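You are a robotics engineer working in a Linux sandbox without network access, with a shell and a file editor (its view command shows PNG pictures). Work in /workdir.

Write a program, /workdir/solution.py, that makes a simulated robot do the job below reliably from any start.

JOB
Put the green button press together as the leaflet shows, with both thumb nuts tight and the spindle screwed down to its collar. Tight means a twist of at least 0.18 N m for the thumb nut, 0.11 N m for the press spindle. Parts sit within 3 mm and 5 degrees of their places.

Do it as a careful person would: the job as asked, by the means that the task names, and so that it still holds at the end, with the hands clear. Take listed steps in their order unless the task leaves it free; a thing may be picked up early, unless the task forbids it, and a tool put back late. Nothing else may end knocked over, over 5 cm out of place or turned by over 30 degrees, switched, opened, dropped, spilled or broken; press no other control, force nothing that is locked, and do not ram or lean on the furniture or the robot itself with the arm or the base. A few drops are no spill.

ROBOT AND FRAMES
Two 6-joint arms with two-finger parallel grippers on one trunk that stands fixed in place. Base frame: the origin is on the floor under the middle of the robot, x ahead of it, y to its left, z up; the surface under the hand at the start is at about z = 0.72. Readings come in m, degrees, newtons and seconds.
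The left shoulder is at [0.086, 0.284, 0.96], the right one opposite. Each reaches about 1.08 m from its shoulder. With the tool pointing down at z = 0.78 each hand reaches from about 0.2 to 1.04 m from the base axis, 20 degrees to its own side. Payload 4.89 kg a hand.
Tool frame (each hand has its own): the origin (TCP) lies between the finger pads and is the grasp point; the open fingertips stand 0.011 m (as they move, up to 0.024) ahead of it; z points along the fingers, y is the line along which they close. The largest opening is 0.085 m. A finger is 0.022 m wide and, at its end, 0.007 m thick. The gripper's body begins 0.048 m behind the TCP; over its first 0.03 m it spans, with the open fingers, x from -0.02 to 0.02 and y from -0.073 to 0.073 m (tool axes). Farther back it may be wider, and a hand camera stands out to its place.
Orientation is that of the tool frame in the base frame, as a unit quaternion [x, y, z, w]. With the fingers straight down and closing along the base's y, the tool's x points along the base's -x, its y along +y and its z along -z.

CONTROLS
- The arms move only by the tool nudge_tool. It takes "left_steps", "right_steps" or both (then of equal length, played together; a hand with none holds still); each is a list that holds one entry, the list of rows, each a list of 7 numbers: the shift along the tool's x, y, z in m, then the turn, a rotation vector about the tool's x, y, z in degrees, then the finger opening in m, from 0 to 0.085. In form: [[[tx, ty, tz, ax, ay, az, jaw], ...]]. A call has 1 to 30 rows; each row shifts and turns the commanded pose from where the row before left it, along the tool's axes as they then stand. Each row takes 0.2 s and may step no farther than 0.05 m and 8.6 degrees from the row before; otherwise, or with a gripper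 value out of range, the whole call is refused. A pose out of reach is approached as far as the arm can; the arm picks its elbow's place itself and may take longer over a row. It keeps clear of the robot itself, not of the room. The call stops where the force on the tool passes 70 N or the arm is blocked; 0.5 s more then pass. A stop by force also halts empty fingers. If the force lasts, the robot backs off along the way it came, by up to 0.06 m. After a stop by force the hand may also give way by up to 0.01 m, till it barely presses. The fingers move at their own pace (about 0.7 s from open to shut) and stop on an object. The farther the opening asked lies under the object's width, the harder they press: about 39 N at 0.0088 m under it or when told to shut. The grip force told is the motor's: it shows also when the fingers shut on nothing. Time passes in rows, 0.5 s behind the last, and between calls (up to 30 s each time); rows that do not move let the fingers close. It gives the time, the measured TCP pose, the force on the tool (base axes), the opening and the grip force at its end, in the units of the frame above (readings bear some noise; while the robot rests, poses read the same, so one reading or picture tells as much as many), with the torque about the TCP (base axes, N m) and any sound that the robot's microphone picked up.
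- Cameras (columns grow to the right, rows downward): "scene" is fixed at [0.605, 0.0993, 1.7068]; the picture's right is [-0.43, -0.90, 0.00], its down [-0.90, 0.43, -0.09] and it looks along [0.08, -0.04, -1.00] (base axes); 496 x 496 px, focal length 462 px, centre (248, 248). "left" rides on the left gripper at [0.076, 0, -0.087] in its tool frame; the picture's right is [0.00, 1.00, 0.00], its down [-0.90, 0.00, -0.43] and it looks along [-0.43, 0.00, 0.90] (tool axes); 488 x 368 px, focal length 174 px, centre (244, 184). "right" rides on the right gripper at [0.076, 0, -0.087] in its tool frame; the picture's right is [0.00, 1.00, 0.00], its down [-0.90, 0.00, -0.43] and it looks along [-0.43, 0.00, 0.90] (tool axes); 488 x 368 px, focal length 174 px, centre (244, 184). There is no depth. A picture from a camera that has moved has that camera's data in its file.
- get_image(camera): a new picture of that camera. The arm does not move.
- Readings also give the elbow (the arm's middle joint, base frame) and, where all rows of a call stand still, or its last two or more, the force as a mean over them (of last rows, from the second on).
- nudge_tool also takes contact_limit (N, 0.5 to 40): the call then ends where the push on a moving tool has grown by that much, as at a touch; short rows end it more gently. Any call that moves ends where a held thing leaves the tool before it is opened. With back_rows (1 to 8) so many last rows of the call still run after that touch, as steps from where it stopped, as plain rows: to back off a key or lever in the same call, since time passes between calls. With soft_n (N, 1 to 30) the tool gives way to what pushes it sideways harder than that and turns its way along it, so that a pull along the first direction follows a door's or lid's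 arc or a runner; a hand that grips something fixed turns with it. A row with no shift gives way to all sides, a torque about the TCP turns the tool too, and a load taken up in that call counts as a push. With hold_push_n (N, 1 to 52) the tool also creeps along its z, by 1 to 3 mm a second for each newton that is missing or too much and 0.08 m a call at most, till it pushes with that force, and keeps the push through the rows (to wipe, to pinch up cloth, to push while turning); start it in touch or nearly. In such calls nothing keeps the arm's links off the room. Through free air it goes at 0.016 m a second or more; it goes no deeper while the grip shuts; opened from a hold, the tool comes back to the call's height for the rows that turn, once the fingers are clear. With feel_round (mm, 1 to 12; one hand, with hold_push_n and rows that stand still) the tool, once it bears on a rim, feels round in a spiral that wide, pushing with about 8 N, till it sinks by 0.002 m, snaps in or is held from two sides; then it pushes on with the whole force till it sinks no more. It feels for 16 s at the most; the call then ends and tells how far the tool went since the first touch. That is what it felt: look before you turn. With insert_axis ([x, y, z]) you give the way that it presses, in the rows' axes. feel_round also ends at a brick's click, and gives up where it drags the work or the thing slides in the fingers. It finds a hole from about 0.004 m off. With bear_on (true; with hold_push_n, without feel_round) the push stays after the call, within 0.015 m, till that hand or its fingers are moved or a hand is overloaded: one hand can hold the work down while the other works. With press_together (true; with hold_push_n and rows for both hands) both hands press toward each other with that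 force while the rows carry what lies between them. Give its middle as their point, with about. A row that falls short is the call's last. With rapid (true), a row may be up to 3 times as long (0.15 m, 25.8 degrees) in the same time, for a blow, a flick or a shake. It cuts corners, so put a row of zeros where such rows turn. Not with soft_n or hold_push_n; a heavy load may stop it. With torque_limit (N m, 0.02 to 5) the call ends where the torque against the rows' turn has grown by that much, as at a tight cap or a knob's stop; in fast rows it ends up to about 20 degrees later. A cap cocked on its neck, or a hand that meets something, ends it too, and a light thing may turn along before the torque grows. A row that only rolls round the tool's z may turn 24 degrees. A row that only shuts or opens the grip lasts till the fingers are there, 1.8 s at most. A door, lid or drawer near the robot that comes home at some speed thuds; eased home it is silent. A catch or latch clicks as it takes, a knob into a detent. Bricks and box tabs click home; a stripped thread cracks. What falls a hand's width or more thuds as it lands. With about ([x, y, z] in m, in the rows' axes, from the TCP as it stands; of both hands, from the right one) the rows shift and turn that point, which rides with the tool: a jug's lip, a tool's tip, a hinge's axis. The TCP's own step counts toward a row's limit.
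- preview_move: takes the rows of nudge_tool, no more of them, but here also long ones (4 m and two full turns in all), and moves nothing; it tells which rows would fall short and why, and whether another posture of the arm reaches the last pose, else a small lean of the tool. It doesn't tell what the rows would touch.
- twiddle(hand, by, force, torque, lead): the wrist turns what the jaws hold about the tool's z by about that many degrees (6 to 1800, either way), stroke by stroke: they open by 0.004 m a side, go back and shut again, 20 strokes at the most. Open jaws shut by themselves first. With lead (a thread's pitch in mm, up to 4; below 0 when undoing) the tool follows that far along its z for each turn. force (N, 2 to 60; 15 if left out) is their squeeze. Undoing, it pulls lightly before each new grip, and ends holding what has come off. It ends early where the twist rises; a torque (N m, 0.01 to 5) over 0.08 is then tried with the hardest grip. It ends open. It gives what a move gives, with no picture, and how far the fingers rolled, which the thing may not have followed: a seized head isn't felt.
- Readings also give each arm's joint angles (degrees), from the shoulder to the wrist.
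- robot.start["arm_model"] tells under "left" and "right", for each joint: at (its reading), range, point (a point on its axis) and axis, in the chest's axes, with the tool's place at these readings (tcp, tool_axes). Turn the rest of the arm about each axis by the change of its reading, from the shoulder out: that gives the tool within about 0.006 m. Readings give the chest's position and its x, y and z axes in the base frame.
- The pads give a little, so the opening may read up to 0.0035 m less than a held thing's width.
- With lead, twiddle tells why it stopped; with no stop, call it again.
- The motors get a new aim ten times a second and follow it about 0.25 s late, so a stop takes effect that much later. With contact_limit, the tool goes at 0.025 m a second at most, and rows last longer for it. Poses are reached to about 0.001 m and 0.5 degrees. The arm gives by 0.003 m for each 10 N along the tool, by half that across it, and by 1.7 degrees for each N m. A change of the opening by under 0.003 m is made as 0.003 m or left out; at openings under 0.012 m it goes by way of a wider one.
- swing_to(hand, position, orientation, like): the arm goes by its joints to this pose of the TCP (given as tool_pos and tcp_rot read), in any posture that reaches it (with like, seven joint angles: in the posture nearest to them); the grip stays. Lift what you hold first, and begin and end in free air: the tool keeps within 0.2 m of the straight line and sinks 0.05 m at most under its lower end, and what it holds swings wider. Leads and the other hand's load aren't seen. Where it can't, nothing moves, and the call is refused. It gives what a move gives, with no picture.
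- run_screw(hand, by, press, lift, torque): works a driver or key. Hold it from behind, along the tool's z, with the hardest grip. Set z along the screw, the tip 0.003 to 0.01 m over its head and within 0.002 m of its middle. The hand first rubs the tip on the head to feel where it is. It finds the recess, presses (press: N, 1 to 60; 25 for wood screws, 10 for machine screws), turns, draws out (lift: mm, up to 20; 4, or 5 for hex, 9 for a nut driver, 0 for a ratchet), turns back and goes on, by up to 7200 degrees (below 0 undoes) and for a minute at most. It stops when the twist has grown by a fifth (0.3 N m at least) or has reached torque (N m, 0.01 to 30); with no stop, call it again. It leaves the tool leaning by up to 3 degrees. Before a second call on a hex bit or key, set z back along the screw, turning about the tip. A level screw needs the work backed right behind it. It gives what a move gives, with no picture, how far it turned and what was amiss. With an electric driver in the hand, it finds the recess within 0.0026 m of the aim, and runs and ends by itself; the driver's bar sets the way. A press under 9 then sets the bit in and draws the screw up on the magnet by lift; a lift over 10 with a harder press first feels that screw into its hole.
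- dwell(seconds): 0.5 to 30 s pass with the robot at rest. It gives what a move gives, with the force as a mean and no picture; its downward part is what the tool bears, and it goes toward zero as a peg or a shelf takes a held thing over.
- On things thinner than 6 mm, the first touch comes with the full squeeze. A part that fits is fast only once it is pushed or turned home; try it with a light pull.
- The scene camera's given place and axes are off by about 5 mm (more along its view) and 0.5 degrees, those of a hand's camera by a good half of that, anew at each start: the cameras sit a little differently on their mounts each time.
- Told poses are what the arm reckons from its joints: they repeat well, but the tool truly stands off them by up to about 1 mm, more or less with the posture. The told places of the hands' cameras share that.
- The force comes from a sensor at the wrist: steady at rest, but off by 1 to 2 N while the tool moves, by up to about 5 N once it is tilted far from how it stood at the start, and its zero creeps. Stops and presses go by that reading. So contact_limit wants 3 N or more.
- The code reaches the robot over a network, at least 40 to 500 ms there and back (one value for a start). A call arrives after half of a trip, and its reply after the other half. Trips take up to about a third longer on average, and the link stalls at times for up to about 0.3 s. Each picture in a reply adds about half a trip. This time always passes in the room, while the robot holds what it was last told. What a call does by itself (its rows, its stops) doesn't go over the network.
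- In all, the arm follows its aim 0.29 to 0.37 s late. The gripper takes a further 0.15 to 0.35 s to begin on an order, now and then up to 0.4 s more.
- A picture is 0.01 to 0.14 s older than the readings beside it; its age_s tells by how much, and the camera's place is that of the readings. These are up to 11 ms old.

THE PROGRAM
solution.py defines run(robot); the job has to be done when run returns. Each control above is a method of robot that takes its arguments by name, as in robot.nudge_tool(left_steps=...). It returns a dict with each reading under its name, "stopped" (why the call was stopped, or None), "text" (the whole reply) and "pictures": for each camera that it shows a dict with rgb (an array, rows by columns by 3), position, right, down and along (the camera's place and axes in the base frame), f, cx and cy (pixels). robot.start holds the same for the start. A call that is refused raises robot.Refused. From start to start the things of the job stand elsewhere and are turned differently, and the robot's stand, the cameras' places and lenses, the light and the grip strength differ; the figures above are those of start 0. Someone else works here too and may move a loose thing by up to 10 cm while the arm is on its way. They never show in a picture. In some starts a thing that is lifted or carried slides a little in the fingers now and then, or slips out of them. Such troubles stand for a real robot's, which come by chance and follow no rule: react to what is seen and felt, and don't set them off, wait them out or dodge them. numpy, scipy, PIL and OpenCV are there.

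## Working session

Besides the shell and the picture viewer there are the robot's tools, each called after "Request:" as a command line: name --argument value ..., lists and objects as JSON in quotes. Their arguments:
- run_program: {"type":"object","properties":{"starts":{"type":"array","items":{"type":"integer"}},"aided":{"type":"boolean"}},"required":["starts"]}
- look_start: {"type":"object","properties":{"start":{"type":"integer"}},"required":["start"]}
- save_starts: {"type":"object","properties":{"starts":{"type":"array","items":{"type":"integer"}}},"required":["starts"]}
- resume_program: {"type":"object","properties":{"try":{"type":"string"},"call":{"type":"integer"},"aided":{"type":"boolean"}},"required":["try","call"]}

Start 0 reads:
time_s: 0.0
left_tool_pos: [0.646, 0.3956, 0.9895]
left_tcp_rot: [0.0, 1.0, 0.0, 0.0]
left_contact_force: [0.0, 0.0, 0.0]
left_moment: [0.0, 0.0, 0.0]
left_width: 0.0853
left_gripper_force: 0.1
left_joint angles: [-10.8, 14.3, 0.0, 96.7, 111.0, 90.0, -10.9]
left_elbow: [0.1639, 0.4332, 1.3718]
right_tool_pos: [0.6661, -0.2061, 0.9803]
right_tcp_rot: [0.001, 1.0, 0.0, 0.0]
right_contact_force: [0.0, 0.0, 0.0]
right_moment: [0.0, 0.0, 0.0]
right_width: 0.0853
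right_gripper_force: 0.0
right_joint angles: [7.4, 22.0, 0.0, 87.6, 109.6, 90.0, 7.5]
right_elbow: [0.2169, -0.393, 1.354]
chest position: [-0.0, 0.0, 0.9602]
chest axes: [[1.0, -0.0004, 0.0], [0.0004, 1.0, 0.0], [0.0, 0.0, 1.0]]
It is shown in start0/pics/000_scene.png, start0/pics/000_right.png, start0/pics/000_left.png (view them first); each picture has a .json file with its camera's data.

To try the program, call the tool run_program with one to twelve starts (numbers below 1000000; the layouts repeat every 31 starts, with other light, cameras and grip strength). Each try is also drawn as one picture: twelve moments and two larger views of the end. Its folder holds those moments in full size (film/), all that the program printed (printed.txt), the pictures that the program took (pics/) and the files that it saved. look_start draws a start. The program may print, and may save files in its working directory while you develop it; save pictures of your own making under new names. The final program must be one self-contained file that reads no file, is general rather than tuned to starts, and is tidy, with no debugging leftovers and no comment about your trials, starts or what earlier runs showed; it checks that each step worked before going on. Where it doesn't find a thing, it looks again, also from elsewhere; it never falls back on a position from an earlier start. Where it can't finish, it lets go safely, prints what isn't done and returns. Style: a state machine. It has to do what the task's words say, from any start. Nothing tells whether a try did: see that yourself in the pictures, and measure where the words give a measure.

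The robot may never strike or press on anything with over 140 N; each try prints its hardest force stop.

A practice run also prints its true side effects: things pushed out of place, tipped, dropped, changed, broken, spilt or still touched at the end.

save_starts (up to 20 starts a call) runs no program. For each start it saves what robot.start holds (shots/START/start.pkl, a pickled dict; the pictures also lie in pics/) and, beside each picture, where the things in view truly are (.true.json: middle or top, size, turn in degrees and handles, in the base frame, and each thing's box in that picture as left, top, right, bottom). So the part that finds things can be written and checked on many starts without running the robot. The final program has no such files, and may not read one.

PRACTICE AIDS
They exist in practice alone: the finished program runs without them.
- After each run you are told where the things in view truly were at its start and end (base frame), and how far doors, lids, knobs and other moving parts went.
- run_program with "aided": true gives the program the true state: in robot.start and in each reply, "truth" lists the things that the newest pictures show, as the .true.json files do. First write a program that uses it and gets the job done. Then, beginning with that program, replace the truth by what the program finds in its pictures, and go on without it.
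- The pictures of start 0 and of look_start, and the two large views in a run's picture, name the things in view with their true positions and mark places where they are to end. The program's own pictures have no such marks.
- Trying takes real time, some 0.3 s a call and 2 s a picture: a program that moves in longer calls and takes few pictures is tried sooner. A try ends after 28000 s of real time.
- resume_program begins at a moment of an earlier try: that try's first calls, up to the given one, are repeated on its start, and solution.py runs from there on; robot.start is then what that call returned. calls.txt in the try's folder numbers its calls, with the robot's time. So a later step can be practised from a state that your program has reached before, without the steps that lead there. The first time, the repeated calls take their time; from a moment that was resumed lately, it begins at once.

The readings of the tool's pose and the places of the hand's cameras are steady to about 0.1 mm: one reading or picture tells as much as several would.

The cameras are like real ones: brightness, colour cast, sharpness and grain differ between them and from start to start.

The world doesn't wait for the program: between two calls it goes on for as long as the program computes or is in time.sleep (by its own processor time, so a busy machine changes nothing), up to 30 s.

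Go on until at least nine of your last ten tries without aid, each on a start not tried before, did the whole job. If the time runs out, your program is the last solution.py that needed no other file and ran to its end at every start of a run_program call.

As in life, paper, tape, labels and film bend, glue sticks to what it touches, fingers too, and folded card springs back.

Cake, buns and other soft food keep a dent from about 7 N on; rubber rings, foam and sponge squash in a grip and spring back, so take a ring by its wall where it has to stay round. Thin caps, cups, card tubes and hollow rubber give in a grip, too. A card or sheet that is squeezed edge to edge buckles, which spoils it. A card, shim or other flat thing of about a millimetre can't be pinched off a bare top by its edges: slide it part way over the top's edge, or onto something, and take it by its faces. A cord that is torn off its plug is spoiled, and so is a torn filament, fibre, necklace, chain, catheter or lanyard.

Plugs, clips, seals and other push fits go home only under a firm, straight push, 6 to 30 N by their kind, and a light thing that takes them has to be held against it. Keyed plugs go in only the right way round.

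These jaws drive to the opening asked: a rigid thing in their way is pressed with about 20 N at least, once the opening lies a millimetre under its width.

```bash
cd /workdir; ls -laR . | head -100; cat start0/pics/*.json; nproc; free -g; python3 -c "import cv2, numpy, scipy; print(cv2.__version__, numpy.__version__, scipy.__version__)"
```

```text
.:
total 16
drwxr-xr-x  4 agent agent 4096 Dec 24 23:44 .
drwxr-xr-x 22 root  root  4096 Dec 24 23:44 ..
drwxr-xr-x  2 agent agent 4096 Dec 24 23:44 pics
drwxr-xr-x  3 agent agent 4096 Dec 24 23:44 start0

./pics:
total 8
drwxr-xr-x 2 agent agent 4096 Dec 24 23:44 .
drwxr-xr-x 4 agent agent 4096 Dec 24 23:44 ..

./start0:
total 12
drwxr-xr-x 3 agent agent 4096 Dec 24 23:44 .
drwxr-xr-x 4 agent agent 4096 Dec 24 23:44 ..
drwxr-xr-x 2 agent agent 4096 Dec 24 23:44 pics

./start0/pics:
total 908
drwxr-xr-x 2 agent agent   4096 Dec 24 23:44 .
drwxr-xr-x 3 agent agent   4096 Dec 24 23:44 ..
-rw-r--r-- 1 agent agent    195 Jan  1  1970 000_left.json
-rw-r--r-- 1 agent agent 291509 Jan  1  1970 000_left.png
-rw-r--r-- 1 agent agent    196 Jan  1  1970 000_right.json
-rw-r--r-- 1 agent agent 222915 Jan  1  1970 000_right.png
-rw-r--r-- 1 agent agent    198 Jan  1  1970 000_scene.json
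-rw-r--r-- 1 agent agent 388807 Jan  1  1970 000_scene.png
{"position": [0.57, 0.3958, 1.0754], "right": [0.0014, 1.0, -0.0009], "down": [0.9033, -0.0009, 0.4289], "along": [0.4289, -0.0013, -0.9033], "f": 174.3, "cx": 244.0, "cy": 184.0, "age_s": 0.037}{"position": [0.59, -0.2058, 1.0679], "right": [0.0022, 1.0, -0.0006], "down": [0.9032, -0.0018, 0.4294], "along": [0.4294, -0.0015, -0.9032], "f": 174.3, "cx": 244.0, "cy": 184.0, "age_s": 0.032}{"position": [0.605, 0.0993, 1.7068], "right": [-0.4294, -0.9031, 0.0], "down": [-0.8997, 0.4277, -0.0876], "along": [0.0791, -0.0376, -0.9962], "f": 461.8, "cx": 248.0, "cy": 248.0, "age_s": 0.076}2
               total        used        free      shared  buff/cache   available
Mem:               3           0           3           0           0           3
Swap:              0           0           0
4.12.0 2.3.5 1.16.1
```

View /workdir/start0/pics/000_scene.png

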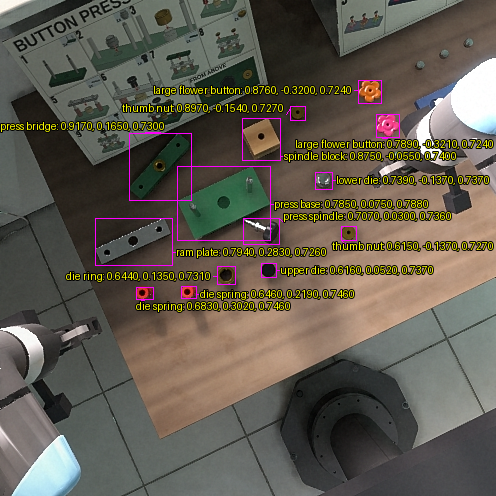

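View /workdir/start0/pics/000_right.png

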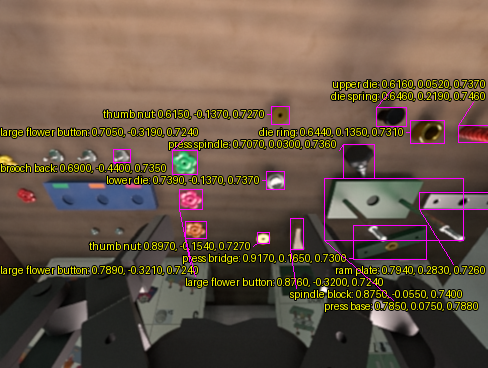

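View /workdir/start0/pics/000_left.png

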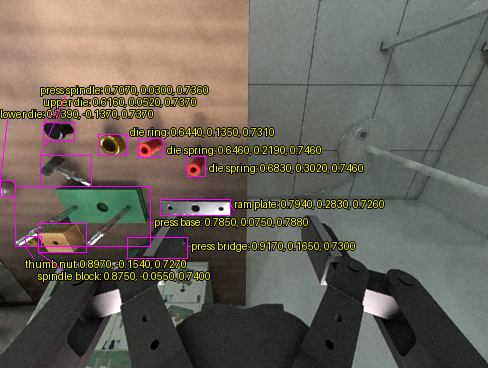

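Request:
save_starts --starts '[0,1,2,3,4,5,6,7,8,9,10,11,12,13,14,15,16,17,18,19]'

```text
shots/0: start.pkl, pics/000_scene.true.json, pics/000_right.true.json, pics/000_left.true.json
shots/1: start.pkl, pics/000_scene.true.json, pics/000_right.true.json, pics/000_left.true.json
shots/2: start.pkl, pics/000_scene.true.json, pics/000_right.true.json, pics/000_left.true.json
shots/3: start.pkl, pics/000_scene.true.json, pics/000_right.true.json, pics/000_left.true.json
shots/4: start.pkl, pics/000_scene.true.json, pics/000_right.true.json, pics/000_left.true.json
shots/5: start.pkl, pics/000_scene.true.json, pics/000_right.true.json, pics/000_left.true.json
shots/6: start.pkl, pics/000_scene.true.json, pics/000_right.true.json, pics/000_left.true.json
shots/7: start.pkl, pics/000_scene.true.json, pics/000_right.true.json, pics/000_left.true.json
shots/8: start.pkl, pics/000_scene.true.json, pics/000_right.true.json, pics/000_left.true.json
shots/9: start.pkl, pics/000_scene.true.json, pics/000_right.true.json, pics/000_left.true.json
shots/10: start.pkl, pics/000_scene.true.json, pics/000_right.true.json, pics/000_left.true.json
shots/11: start.pkl, pics/000_scene.true.json, pics/000_right.true.json, pics/000_left.true.json
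shots/12: start.pkl, pics/000_scene.true.json, pics/000_right.true.json, pics/000_left.true.json
shots/13: start.pkl, pics/000_scene.true.json, pics/000_right.true.json, pics/000_left.true.json
shots/14: start.pkl, pics/000_scene.true.json, pics/000_right.true.json, pics/000_left.true.json
shots/15: start.pkl, pics/000_scene.true.json, pics/000_right.true.json, pics/000_left.true.json
shots/16: start.pkl, pics/000_scene.true.json, pics/000_right.true.json, pics/000_left.true.json
shots/17: start.pkl, pics/000_scene.true.json, pics/000_right.true.json, pics/000_left.true.json
shots/18: start.pkl, pics/000_scene.true.json, pics/000_right.true.json, pics/000_left.true.json
shots/19: start.pkl, pics/000_scene.true.json, pics/000_right.true.json, pics/000_left.true.json
```

Request:
look_start --start 1

```text
time_s: 0.0
left_tool_pos: [0.5768, 0.3385, 1.022]
left_tcp_rot: [0.0, 1.0, 0.0, -0.001]
left_contact_force: [0.0, 0.0, 0.0]
left_moment: [0.0, 0.0, 0.0]
left_width: 0.0853
left_gripper_force: 0.1
left_joint angles: [-5.9, 4.4, 0.0, 103.4, 107.7, 90.0, -5.9]
left_elbow: [0.0929, 0.4159, 1.3839]
right_tool_pos: [0.5802, -0.1762, 1.0715]
right_tcp_rot: [0.0, 1.0, 0.0, 0.0]
right_contact_force: [0.0, 0.0, 0.0]
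right_moment: [0.0, 0.0, 0.0]
right_width: 0.0853
right_gripper_force: 0.0
right_joint angles: [11.6, 9.8, 0.0, 89.8, 99.6, 90.0, 11.6]
right_elbow: [0.1291, -0.3991, 1.3787]
chest position: [-0.0001, -0.0001, 0.9599]
chest axes: [[1.0, -0.0004, 0.0], [0.0004, 1.0, 0.0], [0.0, 0.0, 1.0]]
pictures: runs/002_start1/pics/000_scene.png, runs/002_start1/pics/000_right.png, runs/002_start1/pics/000_left.png
```

```bash
cd /workdir; ls -R shots/0 runs; cat shots/0/pics/000_scene.true.json; echo; cat shots/0/pics/000_right.true.json; python3 -c "
import pickle,pprint
d=pickle.load(open('shots/0/start.pkl','rb'))
for k,v in d.items():
    if k!='pictures': print(k, v)
    else:
        for c,p in v.items(): print(c,{a:(b if a!='rgb' else b.shape) for a,b in p.items()})
"
```

```text
runs:
002_start1

runs/002_start1:
pics

runs/002_start1/pics:
000_left.json
000_left.png
000_right.json
000_right.png
000_scene.json
000_scene.png

shots/0:
pics
start.pkl

shots/0/pics:
000_left.json
000_left.png
000_left.true.json
000_right.json
000_right.png
000_right.true.json
000_scene.json
000_scene.png
000_scene.true.json
{"time_s": 0.0, "things": [{"name": "lower die", "centre": [0.739, -0.137, 0.737], "size": [0.034, 0.034, 0.034], "yaw": 42.0, "tilt": 0, "foot_top_z": [0.72, 0.754], "box": [315, 172, 332, 189]}, {"name": "die ring", "centre": [0.644, 0.135, 0.731], "size": [0.038, 0.038, 0.022], "yaw": -59.0, "tilt": 0, "foot_top_z": [0.72, 0.742], "box": [217, 266, 235, 284]}, {"name": "die spring", "centre": [0.683, 0.302, 0.746], "size": [0.024, 0.024, 0.052], "yaw": 93.0, "tilt": 0, "foot_top_z": [0.72, 0.772], "box": [136, 287, 153, 299]}, {"name": "die spring", "centre": [0.646, 0.219, 0.746], "size": [0.024, 0.024, 0.052], "yaw": -175.0, "tilt": 0, "foot_top_z": [0.72, 0.772], "box":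 [181, 286, 196, 298]}, {"name": "ram plate", "centre": [0.794, 0.283, 0.726], "size": [0.16, 0.036, 0.012], "yaw": -91.0, "tilt": 0, "foot_top_z": [0.72, 0.732], "box": [95, 218, 172, 265]}, {"name": "upper die", "centre": [0.616, 0.052, 0.737], "size": [0.03, 0.03, 0.034], "yaw": -95.0, "tilt": 0, "foot_top_z": [0.72, 0.754], "box": [261, 263, 276, 277]}, {"name": "press bridge", "centre": [0.917, 0.165, 0.73], "size": [0.16, 0.036, 0.02], "yaw": 114.0, "tilt": 0, "foot_top_z": [0.72, 0.74], "box": [129, 133, 191, 200]}, {"name": "thumb nut", "centre": [0.897, -0.154, 0.727], "size": [0.03, 0.03, 0.015], "yaw": 64.0, "tilt": 0, "foot_top_z": [0.72, 0.735], "box": [290, 106, 305, 120]}, {"name": "thumb nut", "centre": [0.615, -0.137, 0.727], "size": [0.03, 0.03, 0.015], "yaw": 125.0, "tilt": 0, "foot_top_z": [0.72, 0.735], "box": [341, 226, 356, 240]}, {"name": "press spindle", "centre": [0.707, 0.03, 0.736], "size": [0.047, 0.047, 0.076], "yaw": -30.0, "tilt": 72, "foot_top_z": [0.693, 0.779], "box": [243, 218, 279, 244]}, {"name": "large flower button", "centre": [0.705, -0.319, 0.724], "size": [0.048, 0.05, 0.008], "yaw": 106.0, "tilt": 0, "foot_top_z": [0.72, 0.728]}, {"name": "large flower button", "centre": [0.789, -0.321, 0.724], "size": [0.048, 0.05, 0.008], "yaw": -125.0, "tilt": 0, "foot_top_z": [0.72, 0.728], "box": [376, 114, 399, 137]}, {"name": "brooch back", "centre": [0.69, -0.44, 0.735], "size": [0.024, 0.024, 0.031], "yaw": -95.0, "tilt": 0, "foot_top_z": [0.72, 0.751]}, {"name": "large flower button", "centre": [0.876, -0.32, 0.724], "size": [0.048, 0.05, 0.008], "yaw": 4.0, "tilt": 0, "foot_top_z": [0.72, 0.728], "box": [358, 80, 381, 103]}, {"name": "spindle block", "centre": [0.875, -0.055, 0.74], "size": [0.06, 0.06, 0.04], "yaw": -90.0, "tilt": 0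, "foot_top_z": [0.72, 0.76], "box": [242, 118, 280, 160]}, {"name": "press base", "centre": [0.785, 0.075, 0.788], "size": [0.176, 0.09, 0.136], "yaw": -90.0, "tilt": 0, "foot_top_z": [0.72, 0.855], "box": [177, 166, 270, 240]}]}
{"time_s": 0.0, "things": [{"name": "lower die", "centre": [0.739, -0.137, 0.737], "size": [0.034, 0.034, 0.034], "yaw": 42.0, "tilt": 0, "foot_top_z": [0.72, 0.754], "box": [266, 171, 284, 189]}, {"name": "die ring", "centre": [0.644, 0.135, 0.731], "size": [0.038, 0.038, 0.022], "yaw": -59.0, "tilt": 0, "foot_top_z": [0.72, 0.742], "box": [410, 120, 444, 143]}, {"name": "die spring", "centre": [0.683, 0.302, 0.746], "size": [0.024, 0.024, 0.052], "yaw": 93.0, "tilt": 0, "foot_top_z": [0.72, 0.772]}, {"name": "die spring", "centre": [0.646, 0.219, 0.746], "size": [0.024, 0.024, 0.052], "yaw": -175.0, "tilt": 0, "foot_top_z": [0.72, 0.772], "box": [458, 125, 488, 142]}, {"name": "ram plate", "centre": [0.794, 0.283, 0.726], "size": [0.16, 0.036, 0.012], "yaw": -91.0, "tilt": 0, "foot_top_z": [0.72, 0.732], "box": [419, 192, 488, 209]}, {"name": "upper die", "centre": [0.616, 0.052, 0.737], "size": [0.03, 0.03, 0.034], "yaw": -95.0, "tilt": 0, "foot_top_z": [0.72, 0.754], "box": [376, 107, 406, 126]}, {"name": "press bridge", "centre": [0.917, 0.165, 0.73], "size": [0.16, 0.036, 0.02], "yaw": 114.0, "tilt": 0, "foot_top_z": [0.72, 0.74], "box": [353, 225, 426, 259]}, {"name": "thumb nut", "centre": [0.897, -0.154, 0.727], "size": [0.03, 0.03, 0.015], "yaw": 64.0, "tilt": 0, "foot_top_z": [0.72, 0.735], "box": [257, 232, 269, 243]}, {"name": "thumb nut", "centre": [0.615, -0.137, 0.727], "size": [0.03, 0.03, 0.015], "yaw": 125.0, "tilt": 0, "foot_top_z": [0.72, 0.735], "box": [271, 106, 289, 124]}, {"name": "press spindle", "centre": [0.707, 0.03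, 0.736], "size": [0.047, 0.047, 0.076], "yaw": -30.0, "tilt": 72, "foot_top_z": [0.693, 0.779], "box": [343, 144, 374, 178]}, {"name": "large flower button", "centre": [0.705, -0.319, 0.724], "size": [0.048, 0.05, 0.008], "yaw": 106.0, "tilt": 0, "foot_top_z": [0.72, 0.728], "box": [172, 150, 197, 174]}, {"name": "large flower button", "centre": [0.789, -0.321, 0.724], "size": [0.048, 0.05, 0.008], "yaw": -125.0, "tilt": 0, "foot_top_z": [0.72, 0.728], "box": [179, 189, 202, 209]}, {"name": "brooch back", "centre": [0.69, -0.44, 0.735], "size": [0.024, 0.024, 0.031], "yaw": -95.0, "tilt": 0, "foot_top_z": [0.72, 0.751], "box": [113, 149, 130, 162]}, {"name": "large flower button", "centre": [0.876, -0.32, 0.724], "size": [0.048, 0.05, 0.008], "yaw": 4.0, "tilt": 0, "foot_top_z": [0.72, 0.728], "box": [185, 221, 206, 238]}, {"name": "spindle block", "centre": [0.875, -0.055, 0.74], "size": [0.06, 0.06, 0.04], "yaw": -90.0, "tilt": 0, "foot_top_z": [0.72, 0.76], "box": [290, 218, 303, 249]}, {"name": "press base", "centre": [0.785, 0.075, 0.788], "size": [0.176, 0.09, 0.136], "yaw": -90.0, "tilt": 0, "foot_top_z": [0.72, 0.855], "box": [324, 178, 463, 240]}]}stopped None
text time_s: 0.0
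left_tool_pos: [0.646, 0.3956, 0.9895]
left_tcp_rot: [0.0, 1.0, 0.0, 0.0]
left_contact_force: [0.0, 0.0, 0.0]
left_moment: [0.0, 0.0, 0.0]
left_width: 0.0853
left_gripper_force: 0.1
left_joint angles: [-10.8, 14.3, 0.0, 96.7, 111.0, 90.0, -10.9]
left_elbow: [0.1639, 0.4332, 1.3718]
right_tool_pos: [0.6661, -0.2061, 0.9803]
right_tcp_rot: [0.001, 1.0, 0.0, 0.0]
right_contact_force: [0.0, 0.0, 0.0]
right_moment: [0.0, 0.0, 0.0]
right_width: 0.0853
right_gripper_force: 0.0
right_joint angles: [7.4, 22.0, 0.0, 87.6, 109.6, 90.0, 7.5]
right_elbow: [0.2169, -0.393, 1.354]
chest position: [-0.0, 0.0, 0.9602]
chest axes: [[1.0, -0.0004, 0.0], [0.0004, 1.0, 0.0], [0.0, 0.0, 1.0]]
time_s 0.0
left_tool_pos [0.646, 0.3956, 0.9895]
left_tcp_rot [0.0, 1.0, 0.0, 0.0]
left_contact_force [0.0, 0.0, 0.0]
left_moment [0.0, 0.0, 0.0]
left_width 0.0853
left_gripper_force 0.1
left_joint angles [-10.8, 14.3, 0.0, 96.7, 111.0, 90.0, -10.9]
left_elbow [0.1639, 0.4332, 1.3718]
right_tool_pos [0.6661, -0.2061, 0.9803]
right_tcp_rot [0.001, 1.0, 0.0, 0.0]
right_contact_force [0.0, 0.0, 0.0]
right_moment [0.0, 0.0, 0.0]
right_width 0.0853
right_gripper_force 0.0
right_joint angles [7.4, 22.0, 0.0, 87.6, 109.6, 90.0, 7.5]
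right_elbow [0.2169, -0.393, 1.354]
chest position [-0.0, 0.0, 0.9602]
chest axes [[1.0, -0.0004, 0.0], [0.0004, 1.0, 0.0], [0.0, 0.0, 1.0]]
scene {'position': array([0.605 , 0.0993, 1.7068]), 'right': array([-0.4294, -0.9031,  0.    ]), 'down': array([-0.8997,  0.4277, -0.0876]), 'along': array([ 0.0791, -0.0376, -0.9962]), 'f': 461.8, 'cx': 248.0, 'cy': 248.0, 'age_s': 0.076, 'rgb': (496, 496, 3)}
right {'position': array([ 0.59  , -0.2058,  1.0679]), 'right': array([ 2.2e-03,  1.0e+00, -6.0e-04]), 'down': array([ 0.9032, -0.0018,  0.4294]), 'along': array([ 0.4294, -0.0015, -0.9032]), 'f': 174.3, 'cx': 244.0, 'cy': 184.0, 'age_s': 0.032, 'rgb': (368, 488, 3)}
left {'position': array([0.57  , 0.3958, 1.0754]), 'right': array([ 1.4e-03,  1.0e+00, -9.0e-04]), 'down': array([ 9.033e-01, -9.000e-04,  4.289e-01]), 'along': array([ 0.4289, -0.0013, -0.9033]), 'f': 174.3, 'cx': 244.0, 'cy': 184.0, 'age_s': 0.037, 'rgb': (368, 488, 3)}
arm_model {'left': {'at': [-10.85, 14.29, 0.0, 96.69, 110.97, 90.0, -10.87], 'range': [[-170.0, 170.0], [-95.0, 112.0], [0.0, 0.0], [2.0, 164.0], [-66.0, 273.0], [-170.0, 170.0], [-175.0, 175.0]], 'point': [[0.06, 0.42, 0.0], [0.086, 0.2845, 0.0], [0.086, 0.2845, 0.0], [0.1643, 0.4329, 0.4119], [0.5238, 0.5017, 0.2716], [0.5477, 0.377, 0.2716], [0.6459, 0.3958, 0.1715]], 'axis': [[0.0, 0.0, -1.0], [-0.1882, 0.9821, 0.0], [0.0, 0.0, 0.0], [-0.1882, 0.9821, 0.0], [0.1882, -0.9821, 0.0], [0.9821, 0.1882, -0.0001], [0.0001, 0.0, 1.0]], 'slides': [False, False, False, False, False, False, False], 'tcp': [0.6459, 0.3958, 0.0295], 'tool_axes': [[-1.0, 0.0004, 0.0001], [0.0004, 1.0, 0.0], [-0.0001, 0.0, -1.0]]}, 'right': {'at': [7.43, 22.04, 0.0, 87.57, 109.61, 90.0, 7.49], 'range': [[-170.0, 170.0], [-95.0, 112.0], [0.0, 0.0], [2.0, 164.0], [-66.0, 273.0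], [-170.0, 170.0], [-175.0, 175.0]], 'point': [[0.06, -0.42, 0.0], [0.0422, -0.2832, 0.0], [0.0422, -0.2832, 0.0], [0.2172, -0.3924, 0.394], [0.5834, -0.3447, 0.2624], [0.567, -0.2187, 0.2624], [0.6661, -0.2058, 0.1624]], 'axis': [[0.0, 0.0, 1.0], [-0.1294, 0.9916, 0.0], [0.0, 0.0, 0.0], [-0.1294, 0.9916, 0.0], [0.1294, -0.9916, 0.0], [-0.9916, -0.1294, -0.0001], [0.0001, 0.0, -1.0]], 'slides': [False, False, False, False, False, False, False], 'tcp': [0.6661, -0.2058, 0.0204], 'tool_axes': [[-1.0, 0.0009, -0.0001], [0.0009, 1.0, 0.0], [0.0001, 0.0, -1.0]]}}
```

View /workdir/runs/002_start1/pics/000_scene.png

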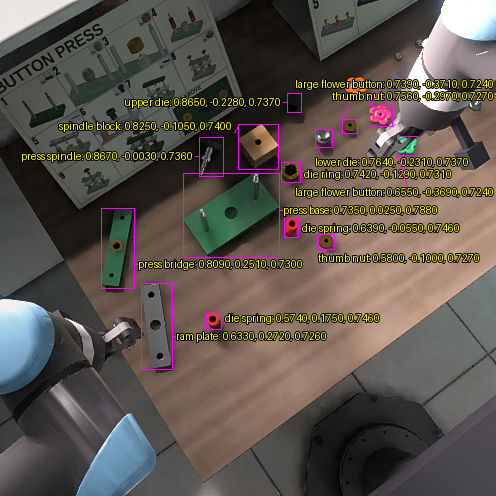

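```bash
cd /workdir; mkdir -p tmp; python3 -c "
import cv2, numpy as np, pickle
ims=[]
for s in range(0,6):
    d=pickle.load(open(f'shots/{s}/start.pkl','rb'))
    ims.append(d['pictures']['scene']['rgb'][:,:,::-1])
m=np.vstack([np.hstack(ims[:3]),np.hstack(ims[3:])])
cv2.imwrite('tmp/m.png',m)
im=ims[0]
cv2.imwrite('tmp/z.png',cv2.resize(im[0:320,0:420],None,fx=3.5,fy=3.5,interpolation=cv2.INTER_CUBIC))
"
python3 -c "
import json
for s in range(20):
    d=json.load(open(f'/workdir/shots/{s}/pics/000_scene.true.json'))
    print(s, [(t['name'],t['centre'],t['yaw'],t['tilt']) for t in d['things'] if t['name'] in ('press base','spindle block','press spindle')])
"
```

```text
0 [('press spindle', [0.707, 0.03, 0.736], -30.0, 72), ('spindle block', [0.875, -0.055, 0.74], -90.0, 0), ('press base', [0.785, 0.075, 0.788], -90.0, 0)]
1 [('press spindle', [0.867, -0.003, 0.736], 66.0, 72), ('spindle block', [0.825, -0.105, 0.74], -90.0, 0), ('press base', [0.735, 0.025, 0.788], -90.0, 0)]
2 [('press spindle', [0.477, -0.248, 0.736], -78.0, 72), ('spindle block', [0.825, -0.205, 0.74], -90.0, 0), ('press base', [0.735, -0.075, 0.788], -90.0, 0)]
3 [('press spindle', [0.834, -0.27, 0.736], -170.0, 72), ('press base', [0.835, -0.025, 0.788], -90.0, 0)]
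4 [('press spindle', [0.651, -0.123, 0.736], 39.0, 72), ('press base', [0.785, 0.025, 0.788], -90.0, 0)]
5 [('press spindle', [0.95, -0.283, 0.736], -63.0, 72), ('spindle block', [0.875, -0.155, 0.74], -90.0, 0), ('press base', [0.785, -0.025, 0.788], -90.0, 0)]
6 [('press spindle', [0.901, 0.014, 0.736], 133.0, 72), ('spindle block', [0.875, -0.155, 0.74], -90.0, 0), ('press base', [0.785, -0.025, 0.788], -90.0, 0)]
7 [('press spindle', [0.84, -0.16, 0.736], 174.0, 72), ('spindle block', [0.875, -0.005, 0.74], -90.0, 0), ('press base', [0.785, 0.125, 0.788], -90.0, 0)]
8 [('press spindle', [0.715, -0.093, 0.736], -171.0, 72), ('press base', [0.785, 0.042, 0.788], -45.0, 0)]
9 [('press spindle', [0.957, -0.296, 0.736], -110.0, 72)]
10 [('press spindle', [0.941, -0.215, 0.736], -20.0, 72), ('press base', [0.835, 0.075, 0.788], -90.0, 0)]
11 [('press spindle', [0.944, -0.023, 0.736], -117.0, 72), ('spindle block', [0.925, -0.155, 0.74], -90.0, 0), ('press base', [0.835, -0.025, 0.788], -90.0, 0)]
12 [('press spindle', [0.88, -0.227, 0.736], 157.0, 72), ('press base', [0.835, -0.075, 0.788], -90.0, 0)]
13 [('press spindle', [0.856, -0.224, 0.736], 176.0, 72), ('press base', [0.856, 0.043, 0.788], -45.0, 0)]
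14 [('press spindle', [0.754, -0.188, 0.736], -90.0, 72), ('spindle block', [0.875, -0.155, 0.74], -90.0, 0), ('press base', [0.785, -0.025, 0.788], -90.0, 0)]
15 [('press spindle', [0.896, -0.26, 0.736], 24.0, 72), ('press base', [0.714, -0.099, 0.788], -45.0, 0), ('spindle block', [0.87, -0.127, 0.74], -45.0, 0)]
16 [('press spindle', [0.924, -0.179, 0.736], -137.0, 72), ('press base', [0.785, -0.025, 0.788], -90.0, 0)]
17 [('press spindle', [0.948, -0.167, 0.736], 29.0, 72), ('spindle block', [0.875, -0.155, 0.74], -90.0, 0), ('press base', [0.785, -0.025, 0.788], -90.0, 0)]
18 [('press spindle', [0.629, -0.163, 0.736], -117.0, 72), ('press base', [0.785, -0.025, 0.788], -90.0, 0), ('spindle block', [0.875, -0.155, 0.74], -90.0, 0)]
19 [('press spindle', [0.683, -0.164, 0.736], 116.0, 72), ('press base', [0.735, -0.025, 0.788], -90.0, 0), ('spindle block', [0.825, -0.155, 0.74], -90.0, 0)]
```

View /workdir/tmp/m.png

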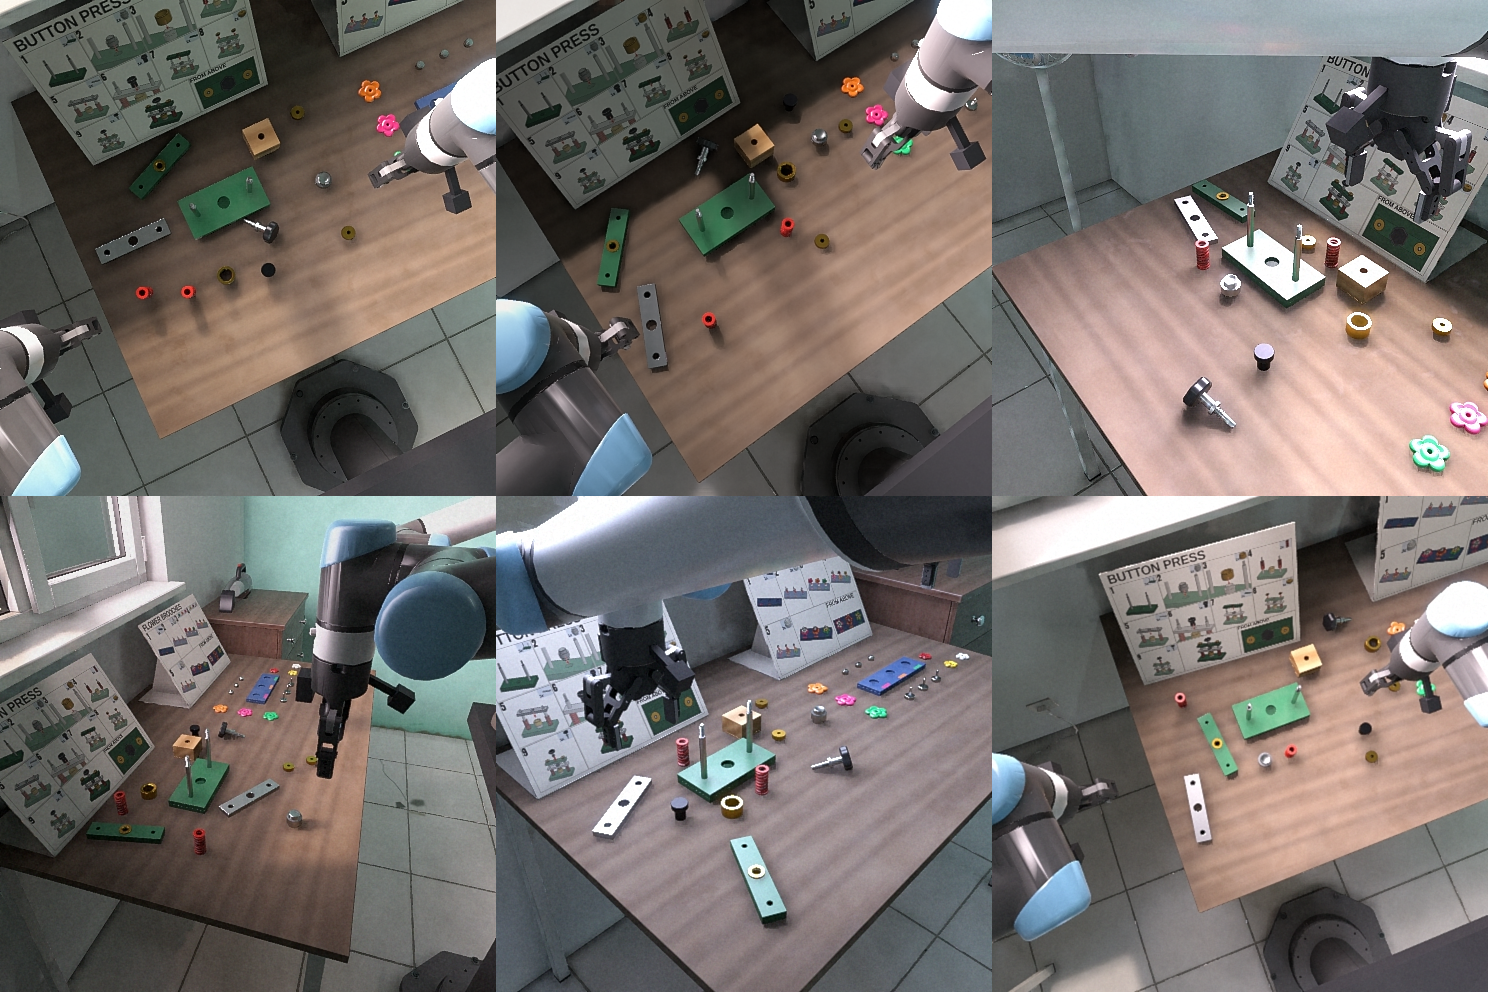

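View /workdir/tmp/z.png

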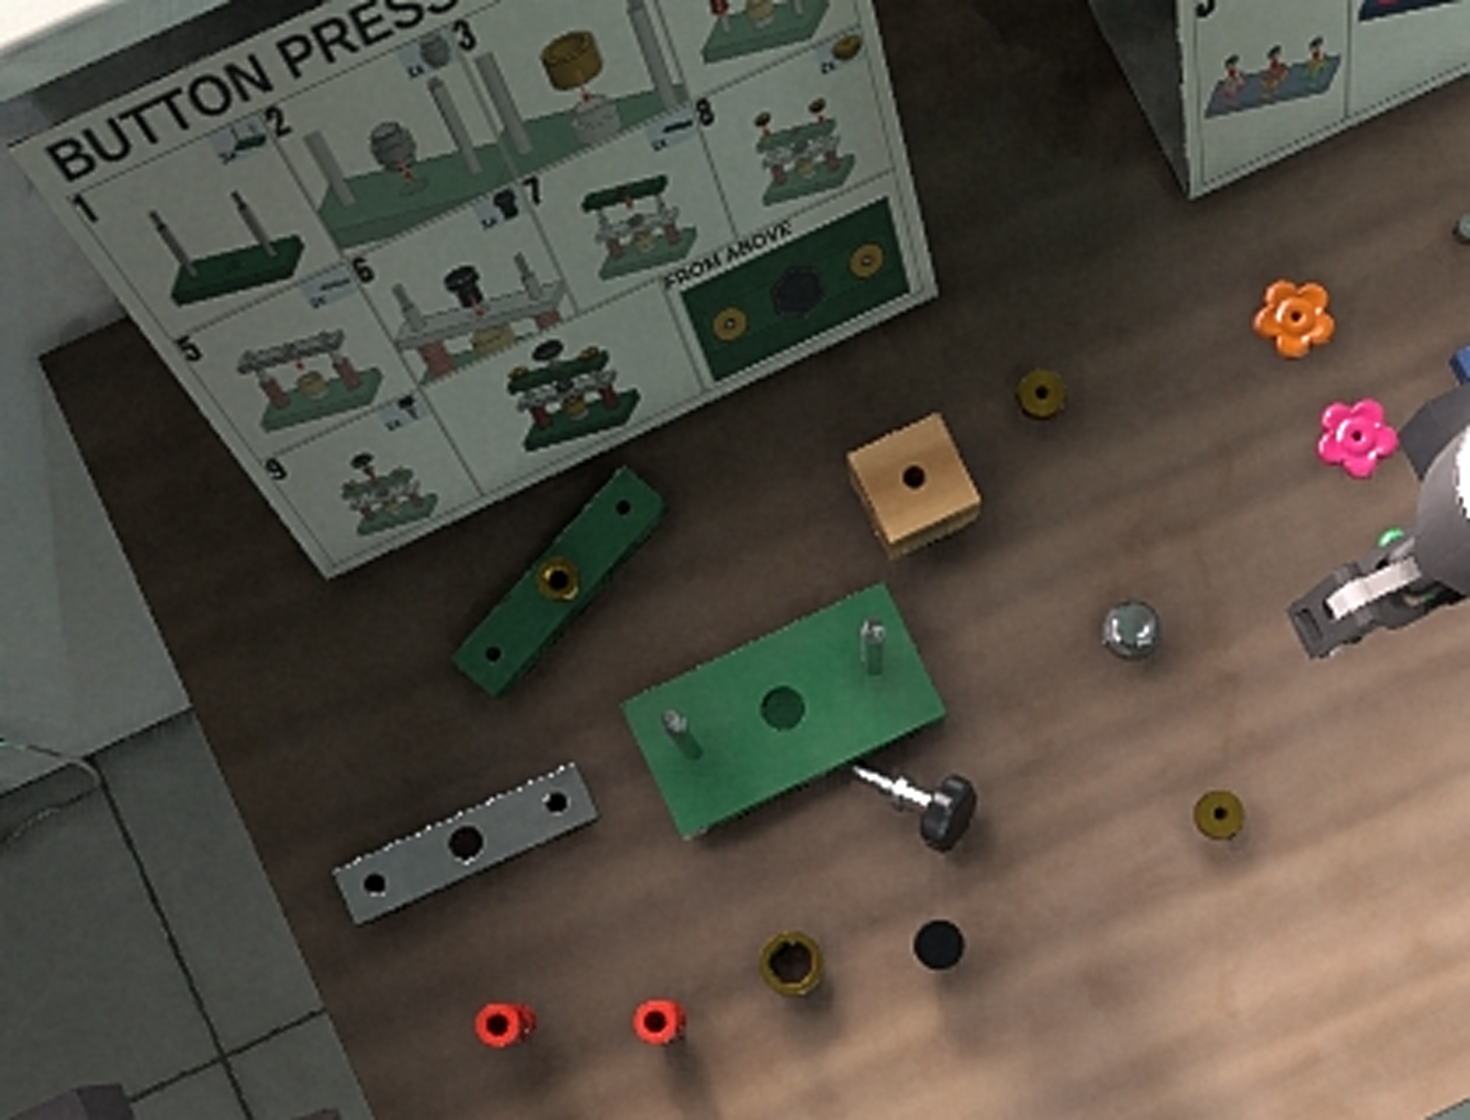

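Request:
save_starts --starts '[20,21,22,23,24,25,26,27,28,29,30,31,32,33,34,35,36,37,38,39]'

```text
shots/20: start.pkl, pics/000_scene.true.json, pics/000_right.true.json, pics/000_left.true.json
shots/21: start.pkl, pics/000_scene.true.json, pics/000_right.true.json, pics/000_left.true.json
shots/22: start.pkl, pics/000_scene.true.json, pics/000_right.true.json, pics/000_left.true.json
shots/23: start.pkl, pics/000_scene.true.json, pics/000_right.true.json, pics/000_left.true.json
shots/24: start.pkl, pics/000_scene.true.json, pics/000_right.true.json, pics/000_left.true.json
shots/25: start.pkl, pics/000_scene.true.json, pics/000_right.true.json, pics/000_left.true.json
shots/26: start.pkl, pics/000_scene.true.json, pics/000_right.true.json, pics/000_left.true.json
shots/27: start.pkl, pics/000_scene.true.json, pics/000_right.true.json, pics/000_left.true.json
shots/28: start.pkl, pics/000_scene.true.json, pics/000_right.true.json, pics/000_left.true.json
shots/29: start.pkl, pics/000_scene.true.json, pics/000_right.true.json, pics/000_left.true.json
shots/30: start.pkl, pics/000_scene.true.json, pics/000_right.true.json, pics/000_left.true.json
shots/31: start.pkl, pics/000_scene.true.json, pics/000_right.true.json, pics/000_left.true.json
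shots/32: start.pkl, pics/000_scene.true.json, pics/000_right.true.json, pics/000_left.true.json
shots/33: start.pkl, pics/000_scene.true.json, pics/000_right.true.json, pics/000_left.true.json
shots/34: start.pkl, pics/000_scene.true.json, pics/000_right.true.json, pics/000_left.true.json
shots/35: start.pkl, pics/000_scene.true.json, pics/000_right.true.json, pics/000_left.true.json
shots/36: start.pkl, pics/000_scene.true.json, pics/000_right.true.json, pics/000_left.true.json
shots/37: start.pkl, pics/000_scene.true.json, pics/000_right.true.json, pics/000_left.true.json
shots/38: start.pkl, pics/000_scene.true.json, pics/000_right.true.json, pics/000_left.true.json
shots/39: start.pkl, pics/000_scene.true.json, pics/000_right.true.json, pics/000_left.true.json
```

```bash
cd /workdir; python3 -c "
import cv2, numpy as np, pickle
ims=[]
for s in range(6,31):
    d=pickle.load(open(f'shots/{s}/start.pkl','rb'))
    im=d['pictures']['scene']['rgb'][:,:,::-1].copy()
    cv2.putText(im,str(s),(5,490),0,1,(0,255,255),2)
    ims.append(im)
for k in range(2):
    I=ims[12*k:12*k+12]
    m=np.vstack([np.hstack(I[i*4:i*4+4]) for i in range(3)])
    cv2.imwrite(f'tmp/m{k}.png',m)
"

```

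```text
(no output)
```

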